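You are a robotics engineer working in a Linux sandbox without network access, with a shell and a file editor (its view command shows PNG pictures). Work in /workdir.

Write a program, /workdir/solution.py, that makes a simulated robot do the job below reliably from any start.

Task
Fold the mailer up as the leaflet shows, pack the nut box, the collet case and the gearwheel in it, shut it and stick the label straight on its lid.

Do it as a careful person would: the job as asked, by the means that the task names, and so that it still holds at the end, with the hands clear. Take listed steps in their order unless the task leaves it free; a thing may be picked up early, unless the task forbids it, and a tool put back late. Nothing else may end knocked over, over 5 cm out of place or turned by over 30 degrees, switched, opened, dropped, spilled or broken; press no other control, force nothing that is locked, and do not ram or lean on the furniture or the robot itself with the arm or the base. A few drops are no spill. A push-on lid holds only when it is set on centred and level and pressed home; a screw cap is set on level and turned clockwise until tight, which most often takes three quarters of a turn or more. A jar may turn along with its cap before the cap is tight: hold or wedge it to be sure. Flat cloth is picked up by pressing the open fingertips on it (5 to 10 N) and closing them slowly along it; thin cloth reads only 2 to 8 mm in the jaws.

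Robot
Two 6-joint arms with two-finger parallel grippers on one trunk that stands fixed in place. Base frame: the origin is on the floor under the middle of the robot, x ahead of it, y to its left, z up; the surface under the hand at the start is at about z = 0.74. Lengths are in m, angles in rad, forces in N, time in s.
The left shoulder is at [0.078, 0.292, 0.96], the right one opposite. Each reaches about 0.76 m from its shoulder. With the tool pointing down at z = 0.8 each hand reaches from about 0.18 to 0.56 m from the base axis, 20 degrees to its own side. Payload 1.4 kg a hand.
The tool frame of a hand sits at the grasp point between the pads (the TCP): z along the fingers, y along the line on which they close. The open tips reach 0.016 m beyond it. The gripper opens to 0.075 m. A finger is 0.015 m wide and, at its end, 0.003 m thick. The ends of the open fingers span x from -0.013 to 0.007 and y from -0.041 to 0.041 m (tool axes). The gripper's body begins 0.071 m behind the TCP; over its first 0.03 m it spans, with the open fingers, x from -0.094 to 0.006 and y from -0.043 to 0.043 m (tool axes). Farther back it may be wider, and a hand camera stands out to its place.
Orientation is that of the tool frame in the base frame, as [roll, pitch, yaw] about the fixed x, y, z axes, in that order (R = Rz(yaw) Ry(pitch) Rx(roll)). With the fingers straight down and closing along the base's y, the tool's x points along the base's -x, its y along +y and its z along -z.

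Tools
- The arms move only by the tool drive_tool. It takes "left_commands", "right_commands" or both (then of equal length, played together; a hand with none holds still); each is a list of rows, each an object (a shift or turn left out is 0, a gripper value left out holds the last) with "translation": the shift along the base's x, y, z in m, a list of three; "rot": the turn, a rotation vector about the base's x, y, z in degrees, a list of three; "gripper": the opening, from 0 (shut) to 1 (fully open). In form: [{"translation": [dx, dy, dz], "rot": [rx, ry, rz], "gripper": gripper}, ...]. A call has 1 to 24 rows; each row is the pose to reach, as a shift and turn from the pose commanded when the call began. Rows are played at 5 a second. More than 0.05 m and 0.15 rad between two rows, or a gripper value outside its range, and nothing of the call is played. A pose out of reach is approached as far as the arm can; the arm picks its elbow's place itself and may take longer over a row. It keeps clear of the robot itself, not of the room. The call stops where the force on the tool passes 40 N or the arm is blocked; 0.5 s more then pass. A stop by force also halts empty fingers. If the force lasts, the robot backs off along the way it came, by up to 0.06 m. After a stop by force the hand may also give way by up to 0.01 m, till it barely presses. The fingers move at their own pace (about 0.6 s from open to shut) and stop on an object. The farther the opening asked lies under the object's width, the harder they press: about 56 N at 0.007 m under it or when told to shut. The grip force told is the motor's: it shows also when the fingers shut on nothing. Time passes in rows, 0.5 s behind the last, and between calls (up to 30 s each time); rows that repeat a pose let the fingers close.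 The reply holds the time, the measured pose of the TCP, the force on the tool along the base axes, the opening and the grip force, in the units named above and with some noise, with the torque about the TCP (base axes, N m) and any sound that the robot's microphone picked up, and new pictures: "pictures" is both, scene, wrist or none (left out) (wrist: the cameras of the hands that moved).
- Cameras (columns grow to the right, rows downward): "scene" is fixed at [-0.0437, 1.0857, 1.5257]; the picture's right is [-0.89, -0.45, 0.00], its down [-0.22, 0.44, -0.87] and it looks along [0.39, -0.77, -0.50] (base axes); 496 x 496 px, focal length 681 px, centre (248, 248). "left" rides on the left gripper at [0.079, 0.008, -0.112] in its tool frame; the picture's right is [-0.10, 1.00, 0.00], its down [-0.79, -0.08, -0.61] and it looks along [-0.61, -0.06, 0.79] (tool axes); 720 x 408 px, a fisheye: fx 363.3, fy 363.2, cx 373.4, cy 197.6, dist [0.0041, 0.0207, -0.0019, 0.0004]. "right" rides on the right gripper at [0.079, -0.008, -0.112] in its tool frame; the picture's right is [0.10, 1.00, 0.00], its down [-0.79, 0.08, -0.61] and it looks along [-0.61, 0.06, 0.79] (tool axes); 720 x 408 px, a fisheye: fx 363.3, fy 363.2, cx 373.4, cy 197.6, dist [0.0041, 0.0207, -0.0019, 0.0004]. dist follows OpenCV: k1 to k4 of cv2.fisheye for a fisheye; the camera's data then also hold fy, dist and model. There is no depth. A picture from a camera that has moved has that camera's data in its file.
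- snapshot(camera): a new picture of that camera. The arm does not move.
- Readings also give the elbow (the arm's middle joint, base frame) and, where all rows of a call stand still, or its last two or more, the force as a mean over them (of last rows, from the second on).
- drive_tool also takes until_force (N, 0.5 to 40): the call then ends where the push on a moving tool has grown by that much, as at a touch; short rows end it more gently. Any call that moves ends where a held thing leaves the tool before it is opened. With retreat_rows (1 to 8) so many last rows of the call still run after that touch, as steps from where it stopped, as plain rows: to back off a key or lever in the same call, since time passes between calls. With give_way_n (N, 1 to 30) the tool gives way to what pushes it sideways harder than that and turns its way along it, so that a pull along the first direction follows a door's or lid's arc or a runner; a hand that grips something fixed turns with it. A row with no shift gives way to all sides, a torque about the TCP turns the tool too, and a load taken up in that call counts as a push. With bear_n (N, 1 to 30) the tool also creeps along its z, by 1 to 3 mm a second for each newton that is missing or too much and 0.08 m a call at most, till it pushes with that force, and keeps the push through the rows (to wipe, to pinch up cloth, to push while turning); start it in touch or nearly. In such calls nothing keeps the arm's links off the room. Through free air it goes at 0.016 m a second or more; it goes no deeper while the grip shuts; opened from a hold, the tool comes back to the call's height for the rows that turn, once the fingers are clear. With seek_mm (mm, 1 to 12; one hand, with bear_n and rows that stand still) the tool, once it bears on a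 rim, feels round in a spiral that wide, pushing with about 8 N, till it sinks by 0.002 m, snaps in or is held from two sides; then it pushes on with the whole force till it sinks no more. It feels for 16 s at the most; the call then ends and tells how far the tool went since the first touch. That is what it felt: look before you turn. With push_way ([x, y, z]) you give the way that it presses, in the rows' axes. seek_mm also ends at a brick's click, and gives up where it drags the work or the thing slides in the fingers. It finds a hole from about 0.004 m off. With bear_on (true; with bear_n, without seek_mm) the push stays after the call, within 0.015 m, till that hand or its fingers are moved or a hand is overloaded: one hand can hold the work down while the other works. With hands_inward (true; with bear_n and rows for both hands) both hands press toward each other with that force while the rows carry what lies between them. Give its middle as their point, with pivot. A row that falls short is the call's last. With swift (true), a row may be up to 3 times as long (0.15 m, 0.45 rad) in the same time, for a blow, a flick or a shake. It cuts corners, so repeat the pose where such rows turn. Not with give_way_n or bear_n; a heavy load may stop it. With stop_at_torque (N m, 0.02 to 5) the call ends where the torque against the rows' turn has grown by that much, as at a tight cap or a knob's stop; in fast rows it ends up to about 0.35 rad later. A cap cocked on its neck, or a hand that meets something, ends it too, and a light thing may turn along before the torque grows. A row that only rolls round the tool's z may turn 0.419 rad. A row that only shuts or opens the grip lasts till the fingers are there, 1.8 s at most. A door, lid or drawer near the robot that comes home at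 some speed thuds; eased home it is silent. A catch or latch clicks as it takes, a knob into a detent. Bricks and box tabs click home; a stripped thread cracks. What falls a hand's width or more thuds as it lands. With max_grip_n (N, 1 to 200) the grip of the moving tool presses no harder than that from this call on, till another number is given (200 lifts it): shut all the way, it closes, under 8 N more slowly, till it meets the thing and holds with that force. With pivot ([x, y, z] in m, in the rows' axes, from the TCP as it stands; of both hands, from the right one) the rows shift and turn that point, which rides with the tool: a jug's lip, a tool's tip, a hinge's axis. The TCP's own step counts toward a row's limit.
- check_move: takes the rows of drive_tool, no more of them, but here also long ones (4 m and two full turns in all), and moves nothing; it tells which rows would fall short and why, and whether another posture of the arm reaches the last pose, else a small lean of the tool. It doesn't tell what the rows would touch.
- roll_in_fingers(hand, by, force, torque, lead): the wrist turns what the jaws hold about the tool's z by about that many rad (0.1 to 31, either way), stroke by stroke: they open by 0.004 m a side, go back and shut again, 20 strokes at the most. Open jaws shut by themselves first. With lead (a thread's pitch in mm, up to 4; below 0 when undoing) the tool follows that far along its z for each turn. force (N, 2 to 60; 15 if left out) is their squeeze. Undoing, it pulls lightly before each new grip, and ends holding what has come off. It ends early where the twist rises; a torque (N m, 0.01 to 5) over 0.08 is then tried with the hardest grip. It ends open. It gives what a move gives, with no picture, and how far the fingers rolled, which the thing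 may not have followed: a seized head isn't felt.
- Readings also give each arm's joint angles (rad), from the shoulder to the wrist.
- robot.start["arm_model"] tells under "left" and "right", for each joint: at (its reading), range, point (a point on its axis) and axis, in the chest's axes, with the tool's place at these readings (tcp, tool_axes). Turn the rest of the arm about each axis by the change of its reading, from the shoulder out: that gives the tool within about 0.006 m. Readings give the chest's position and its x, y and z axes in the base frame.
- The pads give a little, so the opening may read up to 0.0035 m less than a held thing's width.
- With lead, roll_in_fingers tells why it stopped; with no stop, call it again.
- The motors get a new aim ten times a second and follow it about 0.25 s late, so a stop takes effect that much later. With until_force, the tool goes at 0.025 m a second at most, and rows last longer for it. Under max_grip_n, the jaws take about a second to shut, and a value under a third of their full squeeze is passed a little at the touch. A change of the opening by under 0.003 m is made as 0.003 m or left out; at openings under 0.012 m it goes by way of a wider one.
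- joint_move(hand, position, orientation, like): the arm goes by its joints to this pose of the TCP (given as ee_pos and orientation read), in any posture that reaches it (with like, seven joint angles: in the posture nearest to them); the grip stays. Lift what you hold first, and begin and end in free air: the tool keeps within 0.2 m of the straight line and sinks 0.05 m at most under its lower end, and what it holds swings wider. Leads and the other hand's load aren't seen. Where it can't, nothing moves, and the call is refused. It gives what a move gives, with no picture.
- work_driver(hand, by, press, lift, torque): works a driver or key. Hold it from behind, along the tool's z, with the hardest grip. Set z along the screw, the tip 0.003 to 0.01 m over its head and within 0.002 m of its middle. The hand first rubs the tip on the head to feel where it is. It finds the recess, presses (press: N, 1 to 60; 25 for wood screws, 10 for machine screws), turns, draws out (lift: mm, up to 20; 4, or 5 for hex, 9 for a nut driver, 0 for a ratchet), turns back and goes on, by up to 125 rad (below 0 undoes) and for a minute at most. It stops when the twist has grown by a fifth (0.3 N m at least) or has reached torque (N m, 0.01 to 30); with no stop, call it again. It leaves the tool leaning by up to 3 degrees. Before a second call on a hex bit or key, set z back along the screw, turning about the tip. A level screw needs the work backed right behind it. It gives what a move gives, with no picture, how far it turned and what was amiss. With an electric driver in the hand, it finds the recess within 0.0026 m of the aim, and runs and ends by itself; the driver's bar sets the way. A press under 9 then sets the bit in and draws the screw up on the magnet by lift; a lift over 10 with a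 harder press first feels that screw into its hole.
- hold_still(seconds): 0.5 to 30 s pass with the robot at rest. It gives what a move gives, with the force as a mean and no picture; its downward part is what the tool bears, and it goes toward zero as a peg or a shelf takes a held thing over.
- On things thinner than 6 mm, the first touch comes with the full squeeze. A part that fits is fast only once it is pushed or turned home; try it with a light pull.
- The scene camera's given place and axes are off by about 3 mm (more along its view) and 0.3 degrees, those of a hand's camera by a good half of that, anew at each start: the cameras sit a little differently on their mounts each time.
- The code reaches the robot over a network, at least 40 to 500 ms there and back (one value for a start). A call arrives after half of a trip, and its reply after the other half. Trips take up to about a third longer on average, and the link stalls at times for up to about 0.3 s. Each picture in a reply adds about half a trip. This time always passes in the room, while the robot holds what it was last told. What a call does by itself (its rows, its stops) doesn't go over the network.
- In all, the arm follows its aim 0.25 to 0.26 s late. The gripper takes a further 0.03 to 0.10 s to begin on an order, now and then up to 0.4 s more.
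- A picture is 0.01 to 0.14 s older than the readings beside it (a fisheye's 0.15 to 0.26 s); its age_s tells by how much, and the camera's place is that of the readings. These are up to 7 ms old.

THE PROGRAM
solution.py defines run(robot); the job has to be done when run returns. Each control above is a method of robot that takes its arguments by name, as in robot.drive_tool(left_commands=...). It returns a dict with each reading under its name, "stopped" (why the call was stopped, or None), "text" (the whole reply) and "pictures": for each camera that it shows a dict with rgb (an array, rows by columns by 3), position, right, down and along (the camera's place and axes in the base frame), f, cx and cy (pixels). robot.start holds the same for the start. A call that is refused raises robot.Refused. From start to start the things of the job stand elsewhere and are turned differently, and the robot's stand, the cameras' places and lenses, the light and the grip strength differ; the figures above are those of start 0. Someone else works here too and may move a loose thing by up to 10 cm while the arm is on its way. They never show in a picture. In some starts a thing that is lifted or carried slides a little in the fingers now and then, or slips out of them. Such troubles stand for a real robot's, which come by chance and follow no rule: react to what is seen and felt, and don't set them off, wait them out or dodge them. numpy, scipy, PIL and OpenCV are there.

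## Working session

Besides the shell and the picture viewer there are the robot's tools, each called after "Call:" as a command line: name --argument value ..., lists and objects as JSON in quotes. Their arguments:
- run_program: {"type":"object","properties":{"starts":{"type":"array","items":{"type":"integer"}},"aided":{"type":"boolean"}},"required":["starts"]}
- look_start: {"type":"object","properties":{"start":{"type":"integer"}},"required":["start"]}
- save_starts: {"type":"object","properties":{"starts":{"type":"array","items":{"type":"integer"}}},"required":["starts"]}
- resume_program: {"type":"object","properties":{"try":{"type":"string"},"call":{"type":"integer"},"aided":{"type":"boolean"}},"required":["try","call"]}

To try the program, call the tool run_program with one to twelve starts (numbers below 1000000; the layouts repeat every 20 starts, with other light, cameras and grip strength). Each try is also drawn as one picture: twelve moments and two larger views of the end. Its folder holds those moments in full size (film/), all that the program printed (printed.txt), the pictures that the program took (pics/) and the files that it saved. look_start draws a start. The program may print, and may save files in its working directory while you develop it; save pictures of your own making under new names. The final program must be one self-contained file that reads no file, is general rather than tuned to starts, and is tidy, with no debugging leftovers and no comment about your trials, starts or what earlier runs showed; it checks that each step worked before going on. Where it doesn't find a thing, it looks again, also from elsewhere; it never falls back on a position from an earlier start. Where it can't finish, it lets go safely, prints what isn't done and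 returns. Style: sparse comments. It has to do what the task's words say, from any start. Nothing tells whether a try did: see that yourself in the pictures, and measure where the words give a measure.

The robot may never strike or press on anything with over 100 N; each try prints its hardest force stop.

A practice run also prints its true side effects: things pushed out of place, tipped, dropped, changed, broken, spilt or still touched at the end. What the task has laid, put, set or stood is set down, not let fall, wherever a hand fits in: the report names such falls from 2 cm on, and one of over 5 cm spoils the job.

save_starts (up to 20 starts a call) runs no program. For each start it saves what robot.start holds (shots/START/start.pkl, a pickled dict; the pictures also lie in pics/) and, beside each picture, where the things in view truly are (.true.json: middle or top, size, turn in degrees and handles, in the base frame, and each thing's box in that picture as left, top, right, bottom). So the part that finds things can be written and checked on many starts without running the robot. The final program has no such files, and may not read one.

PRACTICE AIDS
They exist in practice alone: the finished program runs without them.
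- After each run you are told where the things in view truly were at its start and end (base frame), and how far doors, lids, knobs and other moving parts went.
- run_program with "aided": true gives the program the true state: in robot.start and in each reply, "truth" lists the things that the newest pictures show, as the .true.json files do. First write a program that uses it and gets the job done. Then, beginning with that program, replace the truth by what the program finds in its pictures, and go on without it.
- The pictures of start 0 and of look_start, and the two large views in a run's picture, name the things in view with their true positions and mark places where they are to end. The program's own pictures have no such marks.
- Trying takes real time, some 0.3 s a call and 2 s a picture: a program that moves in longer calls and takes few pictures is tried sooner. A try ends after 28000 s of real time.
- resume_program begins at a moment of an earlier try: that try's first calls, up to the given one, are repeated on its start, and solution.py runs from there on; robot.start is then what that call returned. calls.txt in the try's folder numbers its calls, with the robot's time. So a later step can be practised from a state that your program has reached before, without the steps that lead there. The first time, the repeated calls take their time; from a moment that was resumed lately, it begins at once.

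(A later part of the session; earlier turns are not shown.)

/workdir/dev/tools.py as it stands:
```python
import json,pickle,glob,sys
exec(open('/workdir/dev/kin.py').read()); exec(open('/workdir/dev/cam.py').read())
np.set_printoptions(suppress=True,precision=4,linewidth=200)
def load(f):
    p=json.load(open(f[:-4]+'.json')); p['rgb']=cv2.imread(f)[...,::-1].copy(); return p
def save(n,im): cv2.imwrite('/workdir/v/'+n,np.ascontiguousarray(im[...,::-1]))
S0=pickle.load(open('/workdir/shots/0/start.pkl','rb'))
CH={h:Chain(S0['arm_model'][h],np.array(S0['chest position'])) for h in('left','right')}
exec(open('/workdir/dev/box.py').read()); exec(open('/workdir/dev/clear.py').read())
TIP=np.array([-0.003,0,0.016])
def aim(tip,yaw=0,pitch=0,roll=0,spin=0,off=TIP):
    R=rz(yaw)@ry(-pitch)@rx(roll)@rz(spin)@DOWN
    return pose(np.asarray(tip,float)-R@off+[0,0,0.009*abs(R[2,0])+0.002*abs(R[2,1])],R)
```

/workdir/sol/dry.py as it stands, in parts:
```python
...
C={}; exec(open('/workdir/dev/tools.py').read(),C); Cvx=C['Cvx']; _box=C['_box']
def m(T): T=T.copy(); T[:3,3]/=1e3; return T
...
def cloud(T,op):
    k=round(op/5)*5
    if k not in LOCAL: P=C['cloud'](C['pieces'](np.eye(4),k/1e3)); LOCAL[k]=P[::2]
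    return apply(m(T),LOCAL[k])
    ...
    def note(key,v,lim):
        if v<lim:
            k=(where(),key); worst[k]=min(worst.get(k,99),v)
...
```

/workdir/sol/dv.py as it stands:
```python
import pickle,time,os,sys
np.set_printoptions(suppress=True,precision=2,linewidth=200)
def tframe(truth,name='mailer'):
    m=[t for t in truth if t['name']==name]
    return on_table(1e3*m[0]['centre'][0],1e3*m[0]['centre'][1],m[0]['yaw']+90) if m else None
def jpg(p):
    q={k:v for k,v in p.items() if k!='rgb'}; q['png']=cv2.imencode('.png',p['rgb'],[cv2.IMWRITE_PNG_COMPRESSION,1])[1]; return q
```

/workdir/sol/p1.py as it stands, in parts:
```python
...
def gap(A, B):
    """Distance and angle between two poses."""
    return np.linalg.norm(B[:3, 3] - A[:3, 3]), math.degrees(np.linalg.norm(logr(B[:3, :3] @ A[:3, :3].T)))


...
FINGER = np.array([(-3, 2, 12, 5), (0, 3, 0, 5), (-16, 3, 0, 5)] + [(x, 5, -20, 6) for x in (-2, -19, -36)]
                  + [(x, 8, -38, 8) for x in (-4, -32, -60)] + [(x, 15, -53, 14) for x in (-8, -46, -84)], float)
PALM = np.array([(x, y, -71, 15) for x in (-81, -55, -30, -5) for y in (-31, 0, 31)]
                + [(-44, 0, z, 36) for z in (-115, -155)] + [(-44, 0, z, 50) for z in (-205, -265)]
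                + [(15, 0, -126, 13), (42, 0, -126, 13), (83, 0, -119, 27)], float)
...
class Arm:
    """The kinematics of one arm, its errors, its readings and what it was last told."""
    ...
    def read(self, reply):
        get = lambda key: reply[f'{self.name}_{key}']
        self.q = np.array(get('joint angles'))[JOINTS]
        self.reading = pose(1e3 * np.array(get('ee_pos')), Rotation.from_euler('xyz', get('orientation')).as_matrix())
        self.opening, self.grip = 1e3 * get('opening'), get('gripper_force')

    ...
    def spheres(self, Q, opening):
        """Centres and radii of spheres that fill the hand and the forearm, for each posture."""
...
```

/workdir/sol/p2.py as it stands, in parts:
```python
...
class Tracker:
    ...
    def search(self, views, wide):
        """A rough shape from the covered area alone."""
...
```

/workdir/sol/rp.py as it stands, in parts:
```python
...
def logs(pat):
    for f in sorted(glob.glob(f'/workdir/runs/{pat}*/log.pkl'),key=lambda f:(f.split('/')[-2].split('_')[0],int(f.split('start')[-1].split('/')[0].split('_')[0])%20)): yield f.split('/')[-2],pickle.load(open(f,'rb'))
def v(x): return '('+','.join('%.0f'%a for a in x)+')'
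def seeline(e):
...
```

```bash
cd /workdir/sol; cat p2.py
```

```text
# ---------------------------------------------------------------- pictures

TABLE_TINT = np.array([-0.43, 0, -0.19])


def small_move(v):
    return pose(v[:3], rotv(v[3:]))


def twist(axis, point):
    return np.r_[np.cross(point, axis), axis]


def twists_of(T):
    """Shifts along and turns about the axes of a frame."""
    return [np.r_[a, 0, 0, 0] for a in T[:3, :3].T] + [twist(a, T[:3, 3]) for a in T[:3, :3].T]


def sample(image, uv):
    uv = uv.astype(np.float32)
    return cv2.remap(image, uv[..., 0], uv[..., 1], cv2.INTER_LINEAR)


def climb(score, start, steps, halvings):
    """Pattern search for the best score."""
    x, steps = np.array(start, float), np.array(steps, float)
    best = score(x)
    for _ in range(halvings + 1):
        for _ in range(8):
            before = best
            for i in np.flatnonzero(steps):
                for sign in (1, -1):
                    trial = x.copy()
                    trial[i] += sign * steps[i]
                    value = score(trial)
                    if value > best:
                        x, best = trial, value
                        break
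            if best == before:
                break
        steps /= 2
    return x, best


class View:
    """A picture from a hand camera, with its colour cast taken out and the hands masked."""

    def __init__(self, arm, picture):
        self.arm, self.q, self.reading, self.opening = arm, arm.q, arm.reading, arm.opening
        self.focal, self.centre = np.array([picture['f'], picture['fy']]), np.array([picture['cx'], picture['cy']])
        self.lens = np.r_[picture['dist'][::-1], 1]
        axes = Rotation.from_matrix(np.transpose([picture['right'], picture['down'], picture['along']])).as_matrix()
        self.mount = inv(arm.reading) @ pose(1e3 * np.array(picture['position']), axes)
        self.slip = np.zeros(6)
        self.place()
        log = np.log(cv2.GaussianBlur(picture['rgb'].astype(np.float32), (0, 0), 0.8) + 4)
        tint = (log - log[..., 1:2])[::4, ::4]
        table = (np.abs(tint - TABLE_TINT).max(2) < 0.17) & (log[::4, ::4, 1] > 3.9)
        if table.sum() > 300:
            arm.cast = np.median(tint[table], 0) - TABLE_TINT + np.percentile(log[::4, ::4, 1][table], 70)
        log -= np.float32(arm.cast)
        self.light, self.red, self.blue = log.mean(2), log[..., 0] - log[..., 1], log[..., 2] - log[..., 1]
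        self.card = np.clip(np.minimum((self.red - self.blue - 0.17) / 0.15, (self.red + 0.13) / 0.12), -1, 1)
        solid = lambda mask, size: cv2.morphologyEx(np.uint8(mask), cv2.MORPH_OPEN, np.ones((size, size))) > 0
        self.free = np.float32(~solid((self.light < -0.55) & (np.abs(self.red) < 0.16) & (np.abs(self.blue) < 0.2), 5))
        for hand, margin in ((arm, 1.5), (arm.other, 6)):
            self.mask_hand(hand, margin)
        red, blue = cv2.blur(self.red, (5, 5)), cv2.blur(self.blue, (5, 5))
        brown = (self.card > -0.5) & ((red < np.interp(self.light, [-1, -0.5], [0, 0.04])) | (blue > -0.8 * red))
        self.clear = self.free * ~solid(brown, 7)
        card = self.card * self.clear - 0.5 * (self.free - self.clear)
        self.coarse = cv2.resize(card, None, fx=1 / 3, fy=1 / 3, interpolation=cv2.INTER_AREA)

    def place(self):
        self.camera = (self.arm.corrected(self.q, self.reading) @ self.mount
                       @ small_move(self.arm.errors[17:]) @ small_move(self.slip))

    def mask_hand(self, hand, margin):
        corners = np.vstack([np.eye(3), -np.eye(3)]) @ self.camera[:3, :3].T
        for part in hand_parts(hand.opening):
            part = part[:12] if hand is self.arm else part[:14]
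            P = (apply(hand.pose(), part[:, :3])[:, None] + (part[:, 3, None, None] + margin) * corners).reshape(-1, 3)
            P = P[apply(inv(self.camera), P)[:, 2] > 10]
            if len(P) > 2:
                cv2.fillConvexPoly(self.free, cv2.convexHull(np.int32(self.project(P))), 0)

    def project(self, P):
        Y = (P - self.camera[:3, 3]) @ self.camera[:3, :3]
        r = np.hypot(Y[..., 0], Y[..., 1]) + 1e-9
        t = np.minimum(np.arctan2(r, Y[..., 2]), 1.6)
        return self.centre + self.focal * Y[..., :2] * (t * np.polyval(self.lens, t * t) / r)[..., None]

    def rays(self, uv):
        xy = (uv - self.centre) / self.focal
        t = r = np.linalg.norm(xy, axis=-1, keepdims=True) + 1e-9
        for _ in range(5):
            t = r / np.polyval(self.lens, t * t)
        return np.concatenate([np.sin(t) * xy / r, np.cos(t)], -1) @ self.camera[:3, :3].T

    def at_height(self, uv, z):
        rays = self.rays(uv)
        return self.camera[:3, 3] + rays * (z - self.camera[2, 3]) / np.minimum(rays[..., 2:], -1e-3)

    def across(self, P, along, outward):
        """For points on edges: their pixels, the edges' normals there, and how twists shift the edges."""
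        uv = self.project(P)
        J = np.stack([self.project(P + 0.01 * e) - uv for e in np.eye(3)], 2) / 0.01
        n = np.einsum('nij,nj->ni', J, along)[:, ::-1] * [1, -1]
        n /= np.linalg.norm(n, axis=1, keepdims=True) + 1e-9
        g = np.einsum('ni,nij->nj', n, J)
        sign = np.where((g * outward).sum(1, keepdims=True) < 0, -1, 1)
        return uv, n * sign, np.c_[g, np.cross(P, g)] * sign

    def profiles(self, image, uv, normals, reach):
        return sample(image, uv[:, None] + np.arange(-reach - 3, reach + 3.1, 0.5)[:, None] * normals[:, None])


def strongest(steps, reach):
    """Where along each profile the step is largest, near ones preferred; also its size and index."""
    places = np.arange(-reach, reach + 0.1, 0.5)
    k = (steps * (1 - 0.4 * (places / reach) ** 2)).argmax(1)
    size = steps[np.arange(len(k)), k]
    weight = np.maximum(steps - 0.6 * size[:, None], 0) * (np.abs(places - places[k, None]) < 2.1) + 1e-9
    return (weight * places).sum(1) / weight.sum(1), size, k


def falls(profiles):
    return (profiles[:, 2:-10] + profiles[:, 4:-8] - profiles[:, 8:-4] - profiles[:, 10:-2]) / 2


# ---------------------------------------------------------------- following the mailer

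def edge_samples():
    found = []
    for index, (*_, outline) in enumerate(PANELS.values()):
        turning = np.sign(cv2.contourArea(outline, True))
        for a, b in zip(outline, np.roll(outline, -1, 0)):
            length = np.linalg.norm(b - a)
            t = (b - a) / length
            for u in np.linspace(3, length - 3, int(length / 5.5)) if length > 11 else ():
                found.append([index, *(a + u * t), CARD / 2, *t, 0, turning * t[1], -turning * t[0], 0])
    found = np.array(found)
    return found[:, 0].astype(int), found[:, 1:4], found[:, 4:7], found[:, 7:]


def panel_map():
    image = np.full((600, 600), -1, np.int16)
    for index, (*_, outline) in enumerate(PANELS.values()):
        cv2.fillPoly(image, [np.int32((outline[:, ::-1] + 300) * 8)], index, shift=3)
    return image


def carries(hinge, name):
    return name is not None and (name == hinge or carries(hinge, PANELS[name][0]))


EDGE_PANEL, EDGE_POINT, EDGE_ALONG, EDGE_OUT = edge_samples()
PANEL_MAP = panel_map()
CARRIED = np.array([[True] * 3 + [carries(hinge, name) for hinge in HINGES] for name in PANELS])
OUTLINES = [np.vstack([np.linspace([*a, CARD / 2], [*b, CARD / 2], 1 + int(np.linalg.norm(b - a) / 30), False)
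                       for a, b in zip(outline, np.roll(outline, -1, 0))]) for *_, outline in PANELS.values()]
SLIP_DOUBT = np.r_[[0.7] * 3, [0.002] * 3]
# The outline of a finger's end as its camera sees it: point, direction and outward side.
FINGER_EDGES = np.array([(x, 0.2, 16, 1, 0, 0, 0, -1, 0) for x in (1, -1, -3, -5)]
                        + [(4, 6.87 - 0.185 * z, z, 0, -0.18, 1, 0, 1, 0) for z in (14, 12, 10, 8)]
                        + [(4, y, 18.3, 0, 1, 0, 0, 0, 1) for y in (1.8, 2.1, 2.4)])


def first_hit(T, origin, rays):
    """Distance to and index of the first panel on each ray."""
    o = np.einsum('kji,kj->ki', T[:, :3, :3], origin - T[:, :3, 3])
    d = rays @ T[:, :3, :3]
    t = (CARD / 2 - o[:, None, 2]) / (d[..., 2] + 1e-12)
    cell = np.clip(o[:, None, :2] + t[..., None] * d[..., :2] + 300.5, 0, 599).astype(int)
    t[(PANEL_MAP[cell[..., 0], cell[..., 1]] != np.arange(len(T))[:, None]) | (t < 0)] = np.inf
    return t.min(0), t.argmin(0)


class Tracker:
    """A Kalman filter over the mailer's place, its folds and the errors of both arms."""
    SHAPE = 3 + len(HINGES)

    def __init__(self, arms):
        self.doubt = np.diag(np.r_[300, 300, 90, [0.3] * len(HINGES), ARM_DOUBT, ARM_DOUBT] ** 2)
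        self.state = np.zeros(len(self.doubt))
        self.slots = dict(zip(arms, np.arange(self.SHAPE, len(self.state)).reshape(2, -1)))
        for arm, slots in self.slots.items():
            arm.errors = self.state[slots[0]:slots[-1] + 1]

    @property
    def frame(self):
        return on_table(*self.state[:3])

    @property
    def folds(self):
        return dict(zip(HINGES, self.state[3:].tolist()))

    def reset(self, index, value, doubt):
        self.state[index] = value
        self.doubt[index] = self.doubt[:, index] = 0
        self.doubt[index, index] = doubt ** 2

    def expect(self, hinge, angle, doubt):
        self.reset(3 + HINGES.index(hinge), angle, doubt)

    def doubt_of(self, hinge):
        return np.diag(self.doubt)[3 + HINGES.index(hinge)] ** 0.5

    def expect_at(self, frame, mm, degrees):
        for index, (value, doubt) in enumerate(((frame[0, 3], mm), (frame[1, 3], mm), (heading(frame), degrees))):
            self.reset(index, value, doubt)

    def unsettle(self, mm, degrees, folds):
        drift = np.r_[mm, mm, degrees, [folds] * len(HINGES), np.tile(np.r_[[0.001] * 6, [0] * 17], 2)]
        self.doubt += np.diag(drift ** 2)

    @staticmethod
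    def panels(shape):
        return np.array(list(unfold(on_table(*shape[:3]), dict(zip(HINGES, shape[3:]))).values()))

    def cover(self, views, shape):
        """How well the mailer in this shape covers what looks like card."""
        P = np.vstack([apply(T, outline) for T, outline in zip(self.panels(shape), OUTLINES)])
        total, ends = 0, np.cumsum([len(outline) for outline in OUTLINES])[:-1]
        for view in views:
            image = np.zeros(view.coarse.shape, np.uint8)
            for polygon in np.split(np.int32((view.project(P) - 1) / 3 * 16), ends):
                cv2.fillPoly(image, [polygon], 1, shift=4)
            total += view.coarse[image > 0].sum()
        return total

    def search(self, views, wide):
        """A rough shape from the covered area alone."""
        prior, doubt = self.state[:self.SHAPE].copy(), np.sqrt(np.diag(self.doubt))[:self.SHAPE]
        doubt[:3] = np.maximum(doubt[:3], [60, 60, 20] if wide else 0)
        score = lambda shape: self.cover(views, shape) - 6 * np.log1p(((shape - prior) / doubt) ** 2 / 2).sum()
        shape, loose = prior.copy(), 3 + np.flatnonzero(doubt[3:] > 6)
        place = np.r_[np.minimum(doubt[:3], [32, 32, 8]), np.zeros(len(HINGES))]
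        for _ in range(2):
            if doubt[0] > 2:
                shape = climb(score, shape, place, 1 + int(math.log2(place[0] / 2)))[0]
            for i in loose:
                trials = np.tile(shape, (25, 1))
                trials[:, i] = np.clip(prior[i] + np.linspace(-3, 3, 25) * doubt[i], -20, 150)
                shape = max([shape, *trials], key=score)
        return shape

    def measure(self, view, reach):
        """Offsets of the seen edges from the expected ones, their weights, and how the state moves them."""
        T, eye = self.panels(self.state[:self.SHAPE]), view.camera[:3, 3]
        R = T[EDGE_PANEL, :3, :3]
        P, along, out = (np.einsum('nij,nj->ni', R, v) for v in (EDGE_POINT, EDGE_ALONG, EDGE_OUT))
        P += T[EDGE_PANEL, :3, 3]
        distance = np.linalg.norm(P - eye, axis=1)
        sight = (P - eye) / distance[:, None]
        facing, side = (R[:, :, 2] * sight).sum(1), (out * sight).sum(1)
        uv, n, _ = view.across(P, along, out)
        seen = (sample(view.clear, uv[None])[0] > 0.99) & (first_hit(T, eye, sight)[0] > distance - 6)
        rim = P - (np.sign(facing) * np.clip(side / 0.05, -1, 1))[:, None] * R[:, :, 2] * CARD / 2
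        behind, which = first_hit(T, eye, view.rays(view.project(rim) + 3 * n))
        outer = np.isinf(behind)
        seen &= outer | (behind > distance + 8) | (np.abs((T[which, :3, 2] * R[:, :, 2]).sum(1)) < 0.8)
        seen &= np.abs((along * sight).sum(1)) < 0.95
        if not seen.any():
            return np.zeros(0), np.zeros(0), np.zeros((0, len(self.state) + 6)), np.zeros(0, bool)
        outer = outer[seen]
        uv, n, rows = view.across(np.where(outer[:, None], rim[seen], P[seen]), along[seen], out[seen])

        card, clear = (view.profiles(image, uv, n, reach) for image in (view.card, view.clear))
        usable = np.minimum(clear[:, :-12], clear[:, 12:]) > 0.99
        offset, size, _ = strongest(falls(card) * usable, reach)
        light = view.profiles(view.light, uv, n, reach)
        contrast = np.abs(falls(light))
        inner_offset, inner_size, _ = strongest(contrast * usable * (np.minimum(card[:, :-12], card[:, 12:]) > 0), reach)
        offset = np.where(outer, offset, inner_offset)
        weight = np.where(outer, size > 0.8, 0.25 * (inner_size > 0.15))

        shape = [np.r_[1, 0, 0, 0, 0, 0], np.r_[0, 1, 0, 0, 0, 0], twist(UP, T[0, :3, 3]) * math.radians(1)]
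        shape += [twist(F[:3, :3] @ PANELS[name][2], apply(F, PANELS[name][1])) * math.radians(1)
                  for name, F in zip(HINGES, T[1:])]
        arm = view.arm
        points, axes, _ = arm.chain(view.q + arm.offsets(view.q))
        joints = np.c_[np.cross(points, axes), axes]
        errors = np.vstack([joints, joints * (view.q - arm.q0)[:, None], twists_of(pose(arm.points[0]))[:5],
                            twists_of(view.camera)])
        J = np.zeros((len(uv), len(self.state) + 6))
        J[:, :self.SHAPE] = rows @ np.transpose(shape) * CARRIED[EDGE_PANEL[seen]]
        J[:, self.slots[arm]] = -rows @ errors.T
        J[:, -6:] = -rows @ errors[-6:].T
        return offset, weight, J, outer & usable[:, usable.shape[1] // 2] & ((weight > 0) | (light[:, -4] > -0.55))

    def refine(self, views, shape):
        """Fit edges, beginning from a rough shape. Returns the share of the outline that fits and the new doubt."""
        n = len(self.state)
        prior = np.r_[self.state, np.zeros(6 * len(views))]
        known = np.diag(np.r_[np.zeros(n), np.tile(SLIP_DOUBT ** -2, len(views))])
        known[:n, :n] = np.linalg.inv(self.doubt)
        x = np.r_[shape, self.state[self.SHAPE:], np.concatenate([view.slip for view in views])]
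        for reach in (14, 10, 7, 5, 4, 3):
            self.adopt(views, x)
            offset, weight, parts, outer = zip(*(self.measure(view, reach) for view in views))
            J = np.vstack([np.c_[part[:, :n], np.kron(np.eye(len(views))[i], part[:, n:])] for i, part in enumerate(parts)])
            offset, weight, outer = map(np.concatenate, (offset, weight, outer))
            step = np.zeros(len(x))
            for _ in range(4):
                w = weight / (1 + ((offset - J @ step) / (0.3 * reach)) ** 2) ** 2 / (0.5 * reach) ** 2
                H = known + J.T @ (J * w[:, None])
                step = np.linalg.solve(H, J.T @ (w * offset) + known @ (prior - x))
            x = x + step
        self.adopt(views, x)
        good = (weight > 0) & (np.abs(offset - J @ step) < 2)
        return (good & outer).sum() / (outer.sum() + 10), np.linalg.inv(H)[:n, :n]

    def adopt(self, views, x):
        self.state[:] = x[:len(self.state)]
        for view, slip in zip(views, x[len(self.state):].reshape(-1, 6)):
            view.slip = slip
            view.place()

    def observe(self, views):
        """Update the state from pictures; False if the mailer cannot be made out in them."""
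        before, doubt, slips = self.state.copy(), self.doubt.copy(), [view.slip for view in views]
        for wide in (False, True):
            shape = self.search(views, wide)
            if wide:
                self.unsettle(60, 20, 4)
            self.fit, fitted = self.refine(views, shape)
            if self.fit > 0.6:
                self.doubt = fitted
                return True
            self.doubt = doubt.copy()
            self.adopt(views, np.concatenate([before, *slips]))
        return False

    def find_flat(self, view):
        """The place of the flat blank in a picture from an arm that is not calibrated yet."""
        v, u = np.nonzero(cv2.erode(view.coarse, np.ones((7, 7))) > 0.5)
        P = view.at_height(3.0 * np.c_[u, v], TABLE)
        P = P[(np.abs(P[:, 0] - 450) < 300) & (np.abs(P[:, 1]) < 500)]
        if len(P) < 200:
            return None
        score = lambda place: self.cover([view], np.r_[place, [0] * len(HINGES)])
        starts = [np.r_[np.median(P[:, :2], 0) - 50 * rz(yaw)[:2, 0], yaw] for yaw in range(-60, 61, 30)]
        return on_table(*max((climb(score, start, [32, 32, 8], 3) for start in starts), key=lambda found: found[1])[0])

    def observe_flat(self, view):
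        found = self.find_flat(view)
        if found is None:
            return False
        if self.doubt[0, 0] > 100 ** 2:
            self.expect_at(found, 99, 30)
        shift = inv(view.camera) @ self.frame @ inv(found) @ view.camera
        view.slip = np.r_[shift[:3, 3], logr(shift[:3, :3])]
        view.place()
        return self.observe([view])

    def check_mount(self, view):
        """The open fingertips show how the camera truly sits on the hand."""
        edges = np.vstack([(FINGER_EDGES + np.eye(9)[1] * view.opening / 2) * np.tile([1, s, 1], 3) for s in (1, -1)])
        slots = self.slots[view.arm][17:]
        mount, known = self.state[slots].copy(), np.linalg.inv(self.doubt[np.ix_(slots, slots)])
        for reach in (9, 6, 4, 3):
            view.camera = view.mount @ small_move(mount)
            uv, n, rows = view.across(edges[:, :3], edges[:, 3:6], edges[:, 6:])
            light = view.profiles(np.exp(view.light), uv, n, reach)
            offset, size, _ = strongest(-falls(light) * (light[:, :-12] < 0.65), reach)
            J = -rows @ np.transpose(twists_of(view.camera))
            w = (size > 0.12) / (1 + (offset / reach * 2) ** 2) / 0.8 ** 2
            H = known + J.T @ (J * w[:, None])
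            mount += np.linalg.solve(H, J.T @ (w * offset) + known @ (self.state[slots] - mount))
        self.state[slots], self.doubt[np.ix_(slots, slots)] = mount, np.linalg.inv(H)
        view.place()


# ---------------------------------------------------------------- loose things

def prism(outline, *heights):
    return np.array([(x, y, z) for x, y in outline for z in heights])


def rectangle(length, width):
    return [(a * length / 2, b * width / 2) for a in (-1, 0, 1) for b in (-1, 0, 1)]


SHAPES = {'nut box': prism(rectangle(56, 36), 0, 17), 'collet case': prism(rectangle(59, 37), 0, 10),
          'gearwheel': prism([(19 * cos(a), 19 * sin(a)) for a in range(0, 360, 20)], 8, 12),
          'label': prism(rectangle(85, 60), 0)}
ITEMS = list(SHAPES)[:3]


def colour_of(view, name):
    """How much each pixel looks like this thing, from -1 to 1; print and small parts are closed over."""
    if name == 'nut box':
        like = (view.blue - view.red - 0.65) / 0.3
    elif name == 'collet case':
        like = np.minimum(view.red + 0.15, cv2.dilate(view.red + view.blue, np.ones((11, 11))) - 0.15) / 0.1
    elif name == 'gearwheel':
        like = np.minimum(np.minimum(view.light + 0.1, view.red + 0.2) / 0.1, (0.4 - view.red + view.blue) / 0.06)
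    else:
        like = np.minimum((view.light - 0.15) / 0.15, (0.14 - np.maximum(np.abs(view.red), -view.blue)) / 0.05)
    disc = cv2.getStructuringElement(cv2.MORPH_ELLIPSE, (17, 17))
    return cv2.morphologyEx(np.clip(cv2.medianBlur(like, 3), -1, 1), cv2.MORPH_CLOSE, disc)


def fill(view, like, P):
    """The summed likeness within the outline of these points, and the outline's area."""
    hull = cv2.convexHull(np.float32(view.project(P)))[:, 0]
    low, high = np.int32(hull.min(0)) - 1, np.int32(hull.max(0)) + 3
    low, high = np.maximum(low, 0), np.minimum(high, like.shape[::-1])
    if (high <= low).any():
        return 0, 1
    mask = np.zeros(4 * (high - low)[::-1], np.uint8)
    cv2.fillConvexPoly(mask, np.int32((hull - low + 0.375) * 64), 255, shift=4)
    mask = cv2.resize(mask, tuple(high - low), interpolation=cv2.INTER_AREA)
    return (mask * like[low[1]:high[1], low[0]:high[0]]).sum() / 255, cv2.contourArea(hull)


def find_thing(view, name, height, where):
    """The pose of a thing that lies at this height and at a point that `where` accepts, or None."""
    like, shape = colour_of(view, name) * view.free, SHAPES[name]
    posed = lambda p: pose([p[0], p[1], height], rz(p[2]))
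    score = lambda p: fill(view, like, apply(posed(p), shape))[0]
    _, _, stats, centres = cv2.connectedComponentsWithStats(np.uint8(like > 0))
    best, found = 0.6, None
    for area, centre in zip(stats[1:, 4], view.at_height(centres[1:], height + shape[:, 2].mean())):
        if area < 80 or not where(centre) or not 0.4 < area / fill(view, like, apply(posed(centre), shape))[1] < 1.8:
            continue
        starts = [np.r_[centre[:2], yaw] for yaw in (range(-60, 91, 30) if name != 'gearwheel' else [0])]
        place, inside = climb(score, max(starts, key=score), [4, 4, 8 * (name != 'gearwheel')], 4)
        size = fill(view, like, apply(posed(place), shape))[1]
        spill = fill(view, np.maximum(like, 0), apply(posed(place), 1.5 * shape))[0] - inside
        if (inside - 0.5 * spill) / size > best:
            best, found = (inside - 0.5 * spill) / size, posed(place)
    return found
```

```bash
cd /workdir/sol; export OMP_NUM_THREADS=1 OPENBLAS_NUM_THREADS=1
sed -i 's/!!{a\[.trouble.\]}"/!!{short(a["trouble"])}"/' rp.py
python3 - <<'E'
s=open('rp.py').read()
s=s.replace('''f" !!{short(a["trouble"])}"''','''" !!"+short(a["trouble"])''')
s=s.replace("def v(x)","def short(t):\n    a,b=t.rsplit(' @',1); b=b.split(' '); return a[:24]+('..'+a[-34:] if len(a)>60 else a[24:])+' @'+'.'.join(b[0].split('.')[-2:])+' '+b[-1]\ndef v(x)")
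open('rp.py','w').write(s)
E
python3 rp.py 098 a | cut -c1-420 | head -30; grep -m3 -h "other arm" /workdir/runs/098_start9/*.txt | cut -c1-400; ls /workdir/runs/098_start9
```

```text
== 098_start0 NOT DONE raising the front wall t502
0@0  | 2@19  !!right hand out of reach,..m; short by 0.006 m and 0.017 rad) @raise_front:1468.pry:1107 n43 | 2@59  !!right hand out of reach,..m; short by 0.008 m and 0.035 rad) @raise_front:1468.pry:1107 n68 | 2@83  !!right hand out of reach,..m; short by 0.021 m and 0.035 rad) @raise_front:1468.pry:1110 n93 | 2@109  !!right hand out of reach,..m; short by 0.007 m and 0.017 rad) @raise_front:1468.pry:1107 n118 | 2@1
== 098_start1 time at raising the front wall t642
0@0  | 1@19  | 1@32  | 2@45  !!right hand out of reach,..arm; short by 0.004 m and 0.0 rad) @raise_front:1468.pry:1110 n71 | 2@94  !!right hand out of reach,..arm; short by 0.004 m and 0.0 rad) @raise_front:1468.pry:1110 n104 | 2@130  !!right hand out of reach,..m; short by 0.008 m and 0.017 rad) @raise_front:1468.pry:1110 n140 | 2@159  !!right hand out of reach,..m; short by 0.012 m and 0.017 rad) @raise_front:1468.
== 098_start2 , in call
    reply = getattr(self.robot, tool)(**arguments)
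           ~~~~~~~~~~~~^^
Refused: it found no way there; nothing moved
 t340
0@0  | 1@22  | 2@36  !!right hand out of reach,..m; short by 0.006 m and 0.017 rad) @raise_front:1468.pry:1107 n93 | 2@109  !!right hand out of reach,..m; short by 0.003 m and 0.017 rad) @raise_front:1468.pry:1107 n119
== 098_start5 NOT DONE clearing the bench for the blank t271
0@0  | 1@20  !!there is no room to move the gearwheel 300 12 @clear_bench:1317.park:1368 n22 | 1@30  !!there is no room to move the gearwheel 300 12 @clear_bench:1317.park:1368 n33 | 1@41  !!there is no room to move the gearwheel 300 12 @clear_bench:1317.park:1368 n44 | 1@52  !!there is no room to move the gearwheel 300 12 @clear_bench:1317.park:1368 n55 | 1@63  !!there is no room to move the gearwheel 300 12 @clear_
== 098_start9 NOT DONE raising the front wall t517
0@0  | 1@20  | 2@33  !!right hand out of reach,..m; short by 0.009 m and 0.035 rad) @raise_front:1468.pry:1107 n58 | 2@73  !!right hand out of reach,..m; short by 0.009 m and 0.035 rad) @raise_front:1468.pry:1107 n82 | 2@97  !!right hand out of reach,..m; short by 0.005 m and 0.017 rad) @raise_front:1468.pry:1107 n106 | 2@121  !!right hand out of reach,..m; short by 0.006 m and 0.017 rad) @raise_front:1468.pry:1107 n
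== 098_start10 , in call
    reply = getattr(self.robot, tool)(**arguments)
           ~~~~~~~~~~~~^^
Refused: it found no way there; nothing moved
 t338
0@0  | 1@20  !!the collet case is not in the fingers @pick:1345.check_grip:1351 n26 | 1@38  | 2@53  !!right hand out of reach,..arm; short by 0.003 m and 0.0 rad) @raise_front:1468.pry:1110 n93 | 2@115  !!right hand out of reach,..arm; short by 0.004 m and 0.0 rad) @raise_front:1468.pry:1110 n125
== 098_start12 NOT DONE raising the front wall t610
0@0  | 1@20  | 2@33  !!right hand out of reach,..m; short by 0.023 m and 0.035 rad) @raise_front:1468.pry:1110 n75 | 2@93  !!right hand out of reach,..m; short by 0.014 m and 0.052 rad) @pry:1103.travel:969 n99 | 2@112  !!right hand out of reach,..m; short by 0.013 m and 0.035 rad) @pry:1103.travel:969 n118 | 2@131  !!right hand out of reach,..m; short by 0.024 m and 0.035 rad) @raise_front:1468.pry:1110 n141 | 2@159
calls.txt
film
film.png
log.pkl
pics
printed.txt
solution.py
```

```bash
cd /workdir/sol; export OMP_NUM_THREADS=1 OPENBLAS_NUM_THREADS=1
grep -m2 "short by" /workdir/runs/098_start9/calls.txt | cut -c1-300; sed -n 58,59p /workdir/runs/098_start9/calls.txt | cut -c1-300
cat > t30.py <<'E'
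exec(open('rp.py').read().split("if __name__")[0])
for name,L in logs('09[78]'):
    A=[Arm(n,L['start']) for n in('left','right')]
    stops={int(a['trouble'].split(' n')[-1]) for a in L['acts'] if a['trouble'] and 'other arm' in a['trouble']}
    o=[]; best=(99,)
    for c in L['calls']:
        ql,qr=c['arms']['l']['q'],c['arms']['r']['q']
        (cl,rl),(cr,rr)=A[0].spheres([ql],c['arms']['l']['opening']),A[1].spheres([qr],c['arms']['r']['opening'])
        d=cdist(cl[0],cr[0])-rl[:,None]-rr; i,j=np.unravel_index(d.argmin(),d.shape)
        if c['n'] in stops: o.append('%.0f[%d,%d]'%(d.min(),i,j))
        else: best=min(best,(round(d.min()),c['n'],i,j))
    print(name,' '.join(o),'| ok min',best)
print(len(FINGER)*2,len(PALM))
E
python3 t30.py
```

```text
58 143.0 s drive_tool
59 143.1 s snapshot
097_start2  | ok min (-4, 78, np.int64(23), np.int64(14))
097_start9  | ok min (-14, 83, np.int64(23), np.int64(14))
097_start10  | ok min (99,)
097_start14  | ok min (15, 58, np.int64(24), np.int64(23))
098_start0 27[30,22] 24[30,22] 25[30,22] 25[30,22] 25[30,22] 25[30,22] 25[30,22] | ok min (-14, 97, np.int64(27), np.int64(23))
098_start1 27[27,22] 26[30,22] 26[27,22] -1[24,21] 29[30,22] 29[30,22] 29[30,22] | ok min (-20, 80, np.int64(24), np.int64(23))
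098_start2 27[30,22] 27[30,22] | ok min (-6, 97, np.int64(27), np.int64(23))
098_start5  | ok min (99,)
098_start9 27[30,22] 25[30,22] 26[30,22] 26[30,22] 25[30,22] 26[30,22] 25[30,22] | ok min (-18, 86, np.int64(27), np.int64(23))
098_start10 33[27,21] 33[30,22] | ok min (-1, 140, np.int64(24), np.int64(21))
098_start12 28[30,22] 43[43,23] 42[43,23] 28[30,22] 28[30,22] 29[30,22] 29[30,22] | ok min (-17, 79, np.int64(27), np.int64(23))
098_start13 31[30,23] 32[27,22] 32[27,22] 33[27,22] 32[27,22] 30[27,22] 31[27,22] | ok min (-11, 189, np.int64(27), np.int64(23))
098_start16 30[30,22] 34[43,23] 34[43,23] 28[30,22] 28[30,22] 29[30,22] 30[33,23] | ok min (-6, 240, np.int64(27), np.int64(23))
098_start17  | ok min (99,)
24 19
```

```bash
cd /workdir/sol; cat dry.py; python3 rp.py 098_start17 c 20 27 | cut -c1-200;  python3 rp.py 098_start17 f 0 40 | cut -c1-600; python3 rp.py 098_start10 c 20 36 | cut -c1-200; python3 rp.py 098_start13 a | tr '|' '\n' | grep -i force
```

```text
import sys,json,pickle,inspect,time,traceback
exec(''.join(open(f'/workdir/sol/p{i}.py').read() for i in(1,2,3,4))+open('/workdir/sol/dv.py').read())
C={}; exec(open('/workdir/dev/tools.py').read(),C); Cvx=C['Cvx']; _box=C['_box']
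def m(T): T=T.copy(); T[:3,3]/=1e3; return T
LOCAL={}
def cloud(T,op):
    k=round(op/5)*5
    if k not in LOCAL: P=C['cloud'](C['pieces'](np.eye(4),k/1e3)); LOCAL[k]=P[::2]
    return apply(m(T),LOCAL[k])
def dry(s,verbose=False):
    st=pickle.load(open(f'/workdir/shots/{s}/start.pkl','rb'))
    TR={t['name']:t for c in('scene','left','right') for t in json.load(open(f'/workdir/shots/{s}/pics/000_{c}.true.json'))['things']}
    class R: start=st; Refused=KeyError
    job=Job(R); b=job.body; lx,ly=TR['label']['centre'][:2]
    world={n:on_table(*1e3*np.array(TR[n]['centre'][:2]),TR[n]['yaw']) for n in ITEMS}; S=dict(t=0,carry=None,calls=0,peeled=False); worst={}
    env=[e for e in C['envs'](lx,ly) if e.name!='table']+[Cvx('wall',_box((1e3*lx+180,1e3*lx+400),(-900,900),(0,1600)),1)]
    def where():
        names=[]; f=sys._getframe()
        while f.f_code.co_name!='dry': names.append(f.f_code.co_name); f=f.f_back
        keep=[n for n in names[::-1] if n not in('achieve','go','move','play','note','where','command_for','<lambda>','both','call','follow','overfold')]
        return '.'.join(keep[:1]+keep[1:][-2:])
    def note(key,v,lim):
        if v<lim:
            k=(where(),key); worst[k]=min(worst.get(k,99),v)
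    real=Arm.command_for; rec=[]
    def command_for(arm,G,q,f):
        try: c,q=real(arm,G,q,f)
        except Trouble: q,miss=arm.ik(G,q); c=G; note(arm.name[0]+' REACH',-miss,0)
        rec.append((arm,arm.fk(q),c,q,G)); return c,q
    def play(rows,options):
        S['t']+=0.2*len(rows)+0.8*math.ceil(len(rows)/24); S['calls']+=math.ceil(len(rows)/24); last={}
        for a in rows[-1]:
            o=rows[-1][a][1]
            if o is not None:
                w=where(); was=a.opening; a.opening=o
                if o==0 and 'pinch' in w: a.opening=2.5
                if o==0 and w.endswith('pick'):
                    S['carry']=n=min(world,key=lambda n:gap(world[n],a.goal)[0]); S['grip']=inv(a.goal)@world.pop(n); a.opening=jaws(n,sys._getframe(3).f_locals['yaw'])[0]-1
                elif S['carry'] and a.side>0 and o>was:
                    T=a.goal@S['grip']; 
                    if 'park' in w: S['parks']=S.get('parks','')+w[0]
                    if 'park' in w: world[S['carry']]=on_table(*T[:2,3],heading(T))
                    S['carry']=None
        for a,G,c,q,G0 in rec:
            if a in last and max(gap(last[a],G))<3: continue
            last[a]=G; P=cloud(G,a.opening); n=a.name[0]
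            for e in env:
                if e.name=='slab': note(n+' slab',1e3*e.d(cloud(c,a.opening)).min(),3)
                elif not(e.name=='label' and 'stick_label' in where()): note(n+' '+e.name,1e3*e.d(P).min(),12)
            for k,T in world.items():
                if not where().endswith('pick') and not where().endswith('park'):
                    Q=np.abs(apply(inv(T),P*1e3))-[*SHAPES[k].max(0)[:2],17]; note(n+' item',Q.max(1).min(),9)
            note(n+' table',P[:,2].min()*1e3-740,-5)
            O=a.other; To=last.get(O,O.goal)
            if gap(To,G)[0]<330: note(n+' hand',1e3*C['dist'](C['pieces'](m(To),O.opening/1e3),P[::2])[0],6)
            sl=np.minimum(q-a.limits[:,0],a.limits[:,1]-q); note(n+f' dev{sl.argmin()}',-gap(G0,G)[1],-5)
            a.q=q
        for a in rows[-1]:
            a.q=[e for e in rec if e[0] is a][-1][3]
        for a in rows[-1]: a.reading=a.fk(a.q); a.command=rows[-1][a][0]
        rec.clear()
    def call(tool,**k):
        S['t']+=k.get('seconds',0)+0.4; S['calls']+=1
        if 'latch' in where(): b.clicks+=1
    route=b.route
    def tolerant(arm,G,op,blocks):
        try: p,e=route(arm,G,op,blocks)
        except Trouble: note(arm.name[0]+' GOAL',-arm.posture(G)[1],0); return [G],0
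        note(arm.name[0]+' excess',-e,-6); return p,0
    b.route=tolerant
    class V:
        def __init__(s,arm): s.arm=arm
    def see(view,flat=False):
        if job.eye.doubt[0,0]>1e4: job.eye.expect_at(tframe(list(TR.values())),1,1)
        for h in HINGES: job.eye.expect(h,90 if h in job.latched else job.eye.folds[h],1)
        if job.eye.folds['lid']==80: job.eye.expect('lid',90,1)
        job.frame,job.folds=job.eye.frame,job.eye.folds; return True
    def find(view,name,h,where):
        if name=='label': return pose([1e3*lx,1e3*ly,806]) if h==806 else job.frame@pose([0,0,68])
        return world.get(name)
    globals()['find_thing']=find; Arm.command_for=command_for; b.play=play; b.call=call; job.see=see; job.snap=lambda a:(call('snap'),V(a))[1]; job.eye.check_mount=lambda v:0
    def afresh():
        e=sys.exc_info(); print('  TROUBLE',e[1],[f.name for f in traceback.extract_tb(e[2])][1:]); rec.clear(); raise StopIteration
    job.start_afresh=afresh; t=time.process_time(); o=''
    for what,done,action,most in job.steps():
        try: job.achieve(done,action,most)
        except StopIteration: break
        o+=f' {S["t"]:.0f}'
    Arm.command_for=real
    if verbose: return job
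    print(s,S.get('parks',''),f'lx {lx} calls {S["calls"]} t',o.split()[-1],end='; ',flush=True); return worst
if __name__=='__main__':
    A={}
    import multiprocessing as mp
    L=list(map(int,sys.argv[1:]))
    for s,W in zip(L,mp.Pool(2).map(dry,L,1)):
        for k,v in W.items(): A.setdefault(k,[]).append(f'{s}:{v:.0f}')
    for k in sorted(A): print(*k,' '.join(A[k]))
== 098_start17 NOT DONE clearing the bench for the blank t397
20 53 look_at:1021.travel:969  l(27,265,81) lag(0,2,-2) f(0,0,0) o0  
21 53 look_at:1022.snap:979 snap M(-1,5,1,0)  
22 57 pick:1334.travel:969  l(19,268,54) lag(-1,-0,1) f(0,0,0) o63  
23 57 pick:1335.snap:979 snap M(-1,5,1,0)  
24 60 park:1369.pick:1342  l(20,266,9) lag(-1,-0,-1) f(0,0,0) o63  
25 64 park:1369.pick:1343  l(20,266,9) lag(-0,0,-2) f(0,0,0) o18  
26 64  snap M(-1,5,1,0)  
27 66 start_afresh:1219.back_off:1048  l(20,266,9) lag(-1,-0,-2) f(0,0,0) o32  
== 098_start17 NOT DONE clearing the bench for the blank t397
n1 nut (-25,10,2); n1 col (-15,-0,4); n1 gea (-18,5); n1 lab none; n2 nut (7,4,-2); n2 col none; n2 gea (4,3); n5 nut none; n5 col none; n5 gea none; n5 lab (-3,-1,89); n7 nut none; n7 col (1,5,-2); n7 gea none; n7 lab none; n9 nut (2,5,-6); n9 col (0,4,-2); n9 gea (1,3); n9 lab (-6,-0,89); n13 nut (6,1,-2); n13 col none; n13 gea (4,-1); n15 nut none; n15 col none; n15 gea none; n17 nut none; n17 col none; n17 gea (7,-5); n21 nut (5,-2,-2); n21 col none; n21 gea (2,-1); n23 gea (3,-3); n40 nut (4,-2,-1); n40 col none; n40 gea (2,-1)
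== 098_start10 , in call
    reply = getattr(self.robot, tool)(**arguments)
           ~~~~~~~~~~~~^^
Refused: it found no way there; nothing moved
 t338
20 50 stand_by:976.travel:969  l(-97,253,234) lag(0,2,1) f(0,0,0) o0  
21 54 look_at:1021.travel:969  l(-114,243,81) lag(-0,1,-0) f(0,0,0) o0  
22 54 look_at:1022.snap:979 snap M(9,5,1,0)  
23 59 pick:1334.travel:969  l(-120,241,54) lag(0,1,1) f(0,0,0) o62  
24 59 pick:1335.snap:979 snap M(9,5,1,0)  
25 61 park:1369.pick:1342  l(-120,241,9) lag(-1,-0,-6) f(0,0,0) o62  
26 67 park:1369.pick:1343  l(-120,241,9) lag(-18,-1,-7) f(0,0,0) o0  
27 67  snap M(9,5,1,0)  
28 68 start_afresh:1219.back_off:1048  l(-120,241,9) lag(-18,-1,-7) f(0,0,0) o0  
29 70 start_afresh:1219.back_off:1049  l(-121,229,83) lag(1,2,1) f(0,0,0) o0  
30 76 stand_by:976.travel:969  l(-97,253,234) lag(2,6,32) f(0,0,0) o0  
31 78 stand_by:976.travel:969  l(-97,253,234) lag(0,1,0) f(0,0,0) o0  
32 83 look:1007.travel:969  r(-50,-170,193) lag(-84,1,-22) f(0,0,0) o0  
33 88 look:1007.travel:969  r(-50,-170,193) lag(-1,1,-1) f(0,0,0) o0  
34 88 look:1008.snap:979 snap M(9,5,1,0)  
35 93 stand_by:976.travel:969  r(147,-227,234) lag(85,-46,13) f(0,0,0) o0  
36 97 stand_by:976.travel:969  r(147,-227,234) lag(1,0,-1) f(0,0,0) o0  
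```

```bash
cd /workdir/sol; export OMP_NUM_THREADS=1; python3 rp.py 098_start10 f 20 40 | tail -1| cut -c1-600; ls /workdir/runs/098_start17/pics | head -40 | tr '\n' ' '; cat rv.py | head -30
```

```text
n22 nut (-4,-1,-0); n22 col (-7,-2,0); n22 gea (-6,-4); n24 col none
000_left.json 000_left.png 000_right.json 000_right.png 000_scene.json 000_scene.png 001_right.json 001_right.png 002_left.json 002_left.png 006_right.json 006_right.png 008_right.json 008_right.png 011_right.json 011_right.png 017_left.json 017_left.png 019_left.json 019_left.png 022_left.json 022_left.png 028_left.json 028_left.png 030_left.json 030_left.png 034_scene.json 034_scene.png 043_right.json 043_right.png 050_left.json 050_left.png 053_left.json 053_left.png 055_left.json 055_left.png 059_scene.json 059_scene.png 068_right.json 068_right.png # rv.py RUN:N ... : replays looks and draws them
import sys,json,pickle,glob,time
exec(''.join(open(f'/workdir/sol/p{i}.py').read() for i in(1,2,3,4))); exec(open('/workdir/sol/wrap.py').read().split('_real_call,')[0])
_t=open('/workdir/sol/tv.py').read(); exec(_t[_t.index('def drawview'):_t.index('NAMES=')]); np.set_printoptions(suppress=True,precision=1,linewidth=200)
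import rp
CACHE={}
def log(run):
    if run not in CACHE: CACHE.clear(); CACHE[run]=pickle.load(open(f'/workdir/runs/{run}/log.pkl','rb'))
    return CACHE[run]
def num(run,n):
    a=sorted({int(f.split('/')[-1].split('_')[0]) for f in glob.glob(f'/workdir/runs/{run}/pics/*.png')}); b=[c['n'] for c in log(run)['calls'] if c.get('pic',c['truth'] is not None)]
    return a[1:][b.index(n)] if len(a)-1>=len(b) else a[b.index(n)]
def picture(run,n,cam):
    n=num(run,n)
    f=f'/workdir/runs/{run}/pics/{n:03d}_{cam}'; p=json.load(open(f+'.json')); p['rgb']=cv2.imread(f+'.png')[...,::-1].copy(); return p
def restore(run,state):
    class R: start=log(run)['start']
    j=Job(R); load_job(j,state); return j
def replay(run,e):
    j=restore(run,e['before']); v=View(getattr(j,e['arm']),picture(run,e['n'],e['arm'])); ok=j.see(v,e['flat'])
    return j,v,dict(e,ok=ok,fit=j.eye.fit,frame=j.frame,folds=j.folds)
if __name__=='__main__':
    ims=[]
    for a in sys.argv[1:]:
        run,n=a.split(':'); n=int(n); run=run if 'start' in run else run.replace('_','_start'); e=[e for e in log(run)['sees'] if e['n']==n]
        if e:
            j,v,r=replay(run,e[0]); print(run,rp.seeline(r),' '.join(f'{rp.sh(h)}{x:.0f}' for h,x in e[0]['tf'].items() if abs(x)>3)); ims.append(drawedges(j.eye,v,drawview(j.eye,v,a)))
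        else:
            f=sorted(glob.glob(f'/workdir/runs/{run}/pics/{num(run,n):03d}_*.png'))[0]; im=cv2.imread(f)
            if im.shape[0]==496: im=cv2.resize(im[130:400,60:496] if len(sys.argv)<8 else im[150:360,100:470],(720,408),interpolation=cv2.INTER_CUBIC)
```

```bash
cd /workdir/sol; export OMP_NUM_THREADS=1; python3 rv.py 098_17:23 098_10:24 098_10:22 098_10:27
```

```text
(no output)
```

View /workdir/v/a.png

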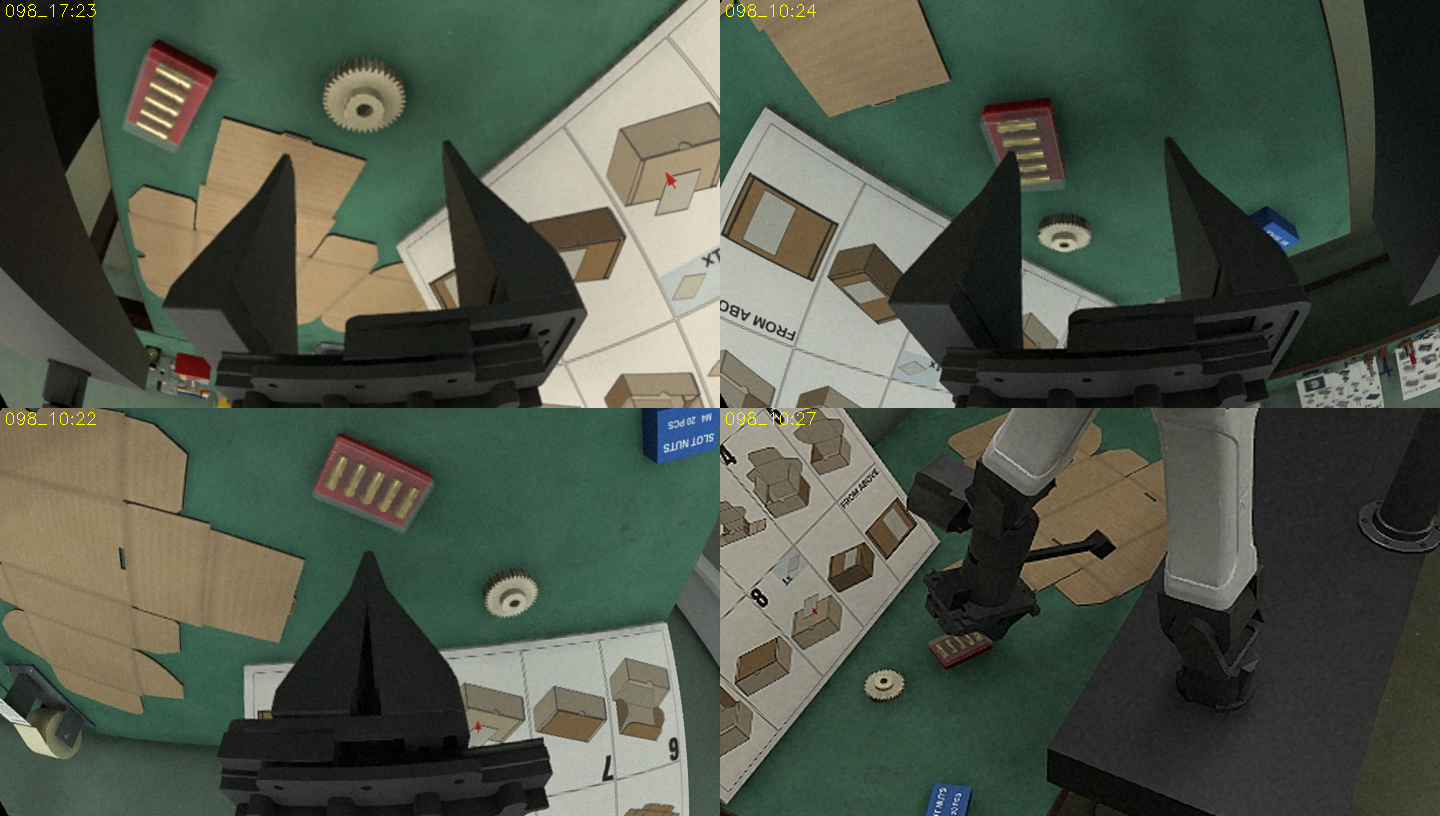

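```bash
cd /workdir/sol; export OMP_NUM_THREADS=1 OPENBLAS_NUM_THREADS=1
python3 - <<'E'
s=open('dry.py').read()
s=s.replace("            sl=np.minimum(q-a","            lastc[a]=c; Co=lastc.get(O,O.command)\n            if gap(Co,c)[0]<330: note(n+' CMD',1e3*C['dist'](C['pieces'](m(Co),O.opening/1e3),cloud(c,a.opening)[::2])[0],14)\n            sl=np.minimum(q-a")
s=s.replace("last={}\n","last={}; lastc={}\n")
s=s.replace("if a in last and max(gap(last[a],G))<3: continue","if a in last and max(gap(lastc[a],c))<3: continue")
s=s.replace("+open('/workdir/sol/dv.py').read())","+open('/workdir/sol/dv.py').read())\nimport os; ONLY=os.environ.get('ONLY','')")
s=s.replace("    for k in sorted(A): print","    for k in sorted(A):\n      if re.search(ONLY,' '.join(k)): print")
open('dry.py','w').write(s)
E
ONLY='CMD|hand' python3 dry.py 9 0
```

```text
0  lx 0.61 calls 592 t 1628; 9 c lx 0.56 calls 622 t 1697; raise_front.pry r CMD 9:-12 0:-11
raise_front.pry.travel r CMD 0:14
shut_lid l CMD 9:9 0:10
shut_lid r CMD 9:11 0:11
```

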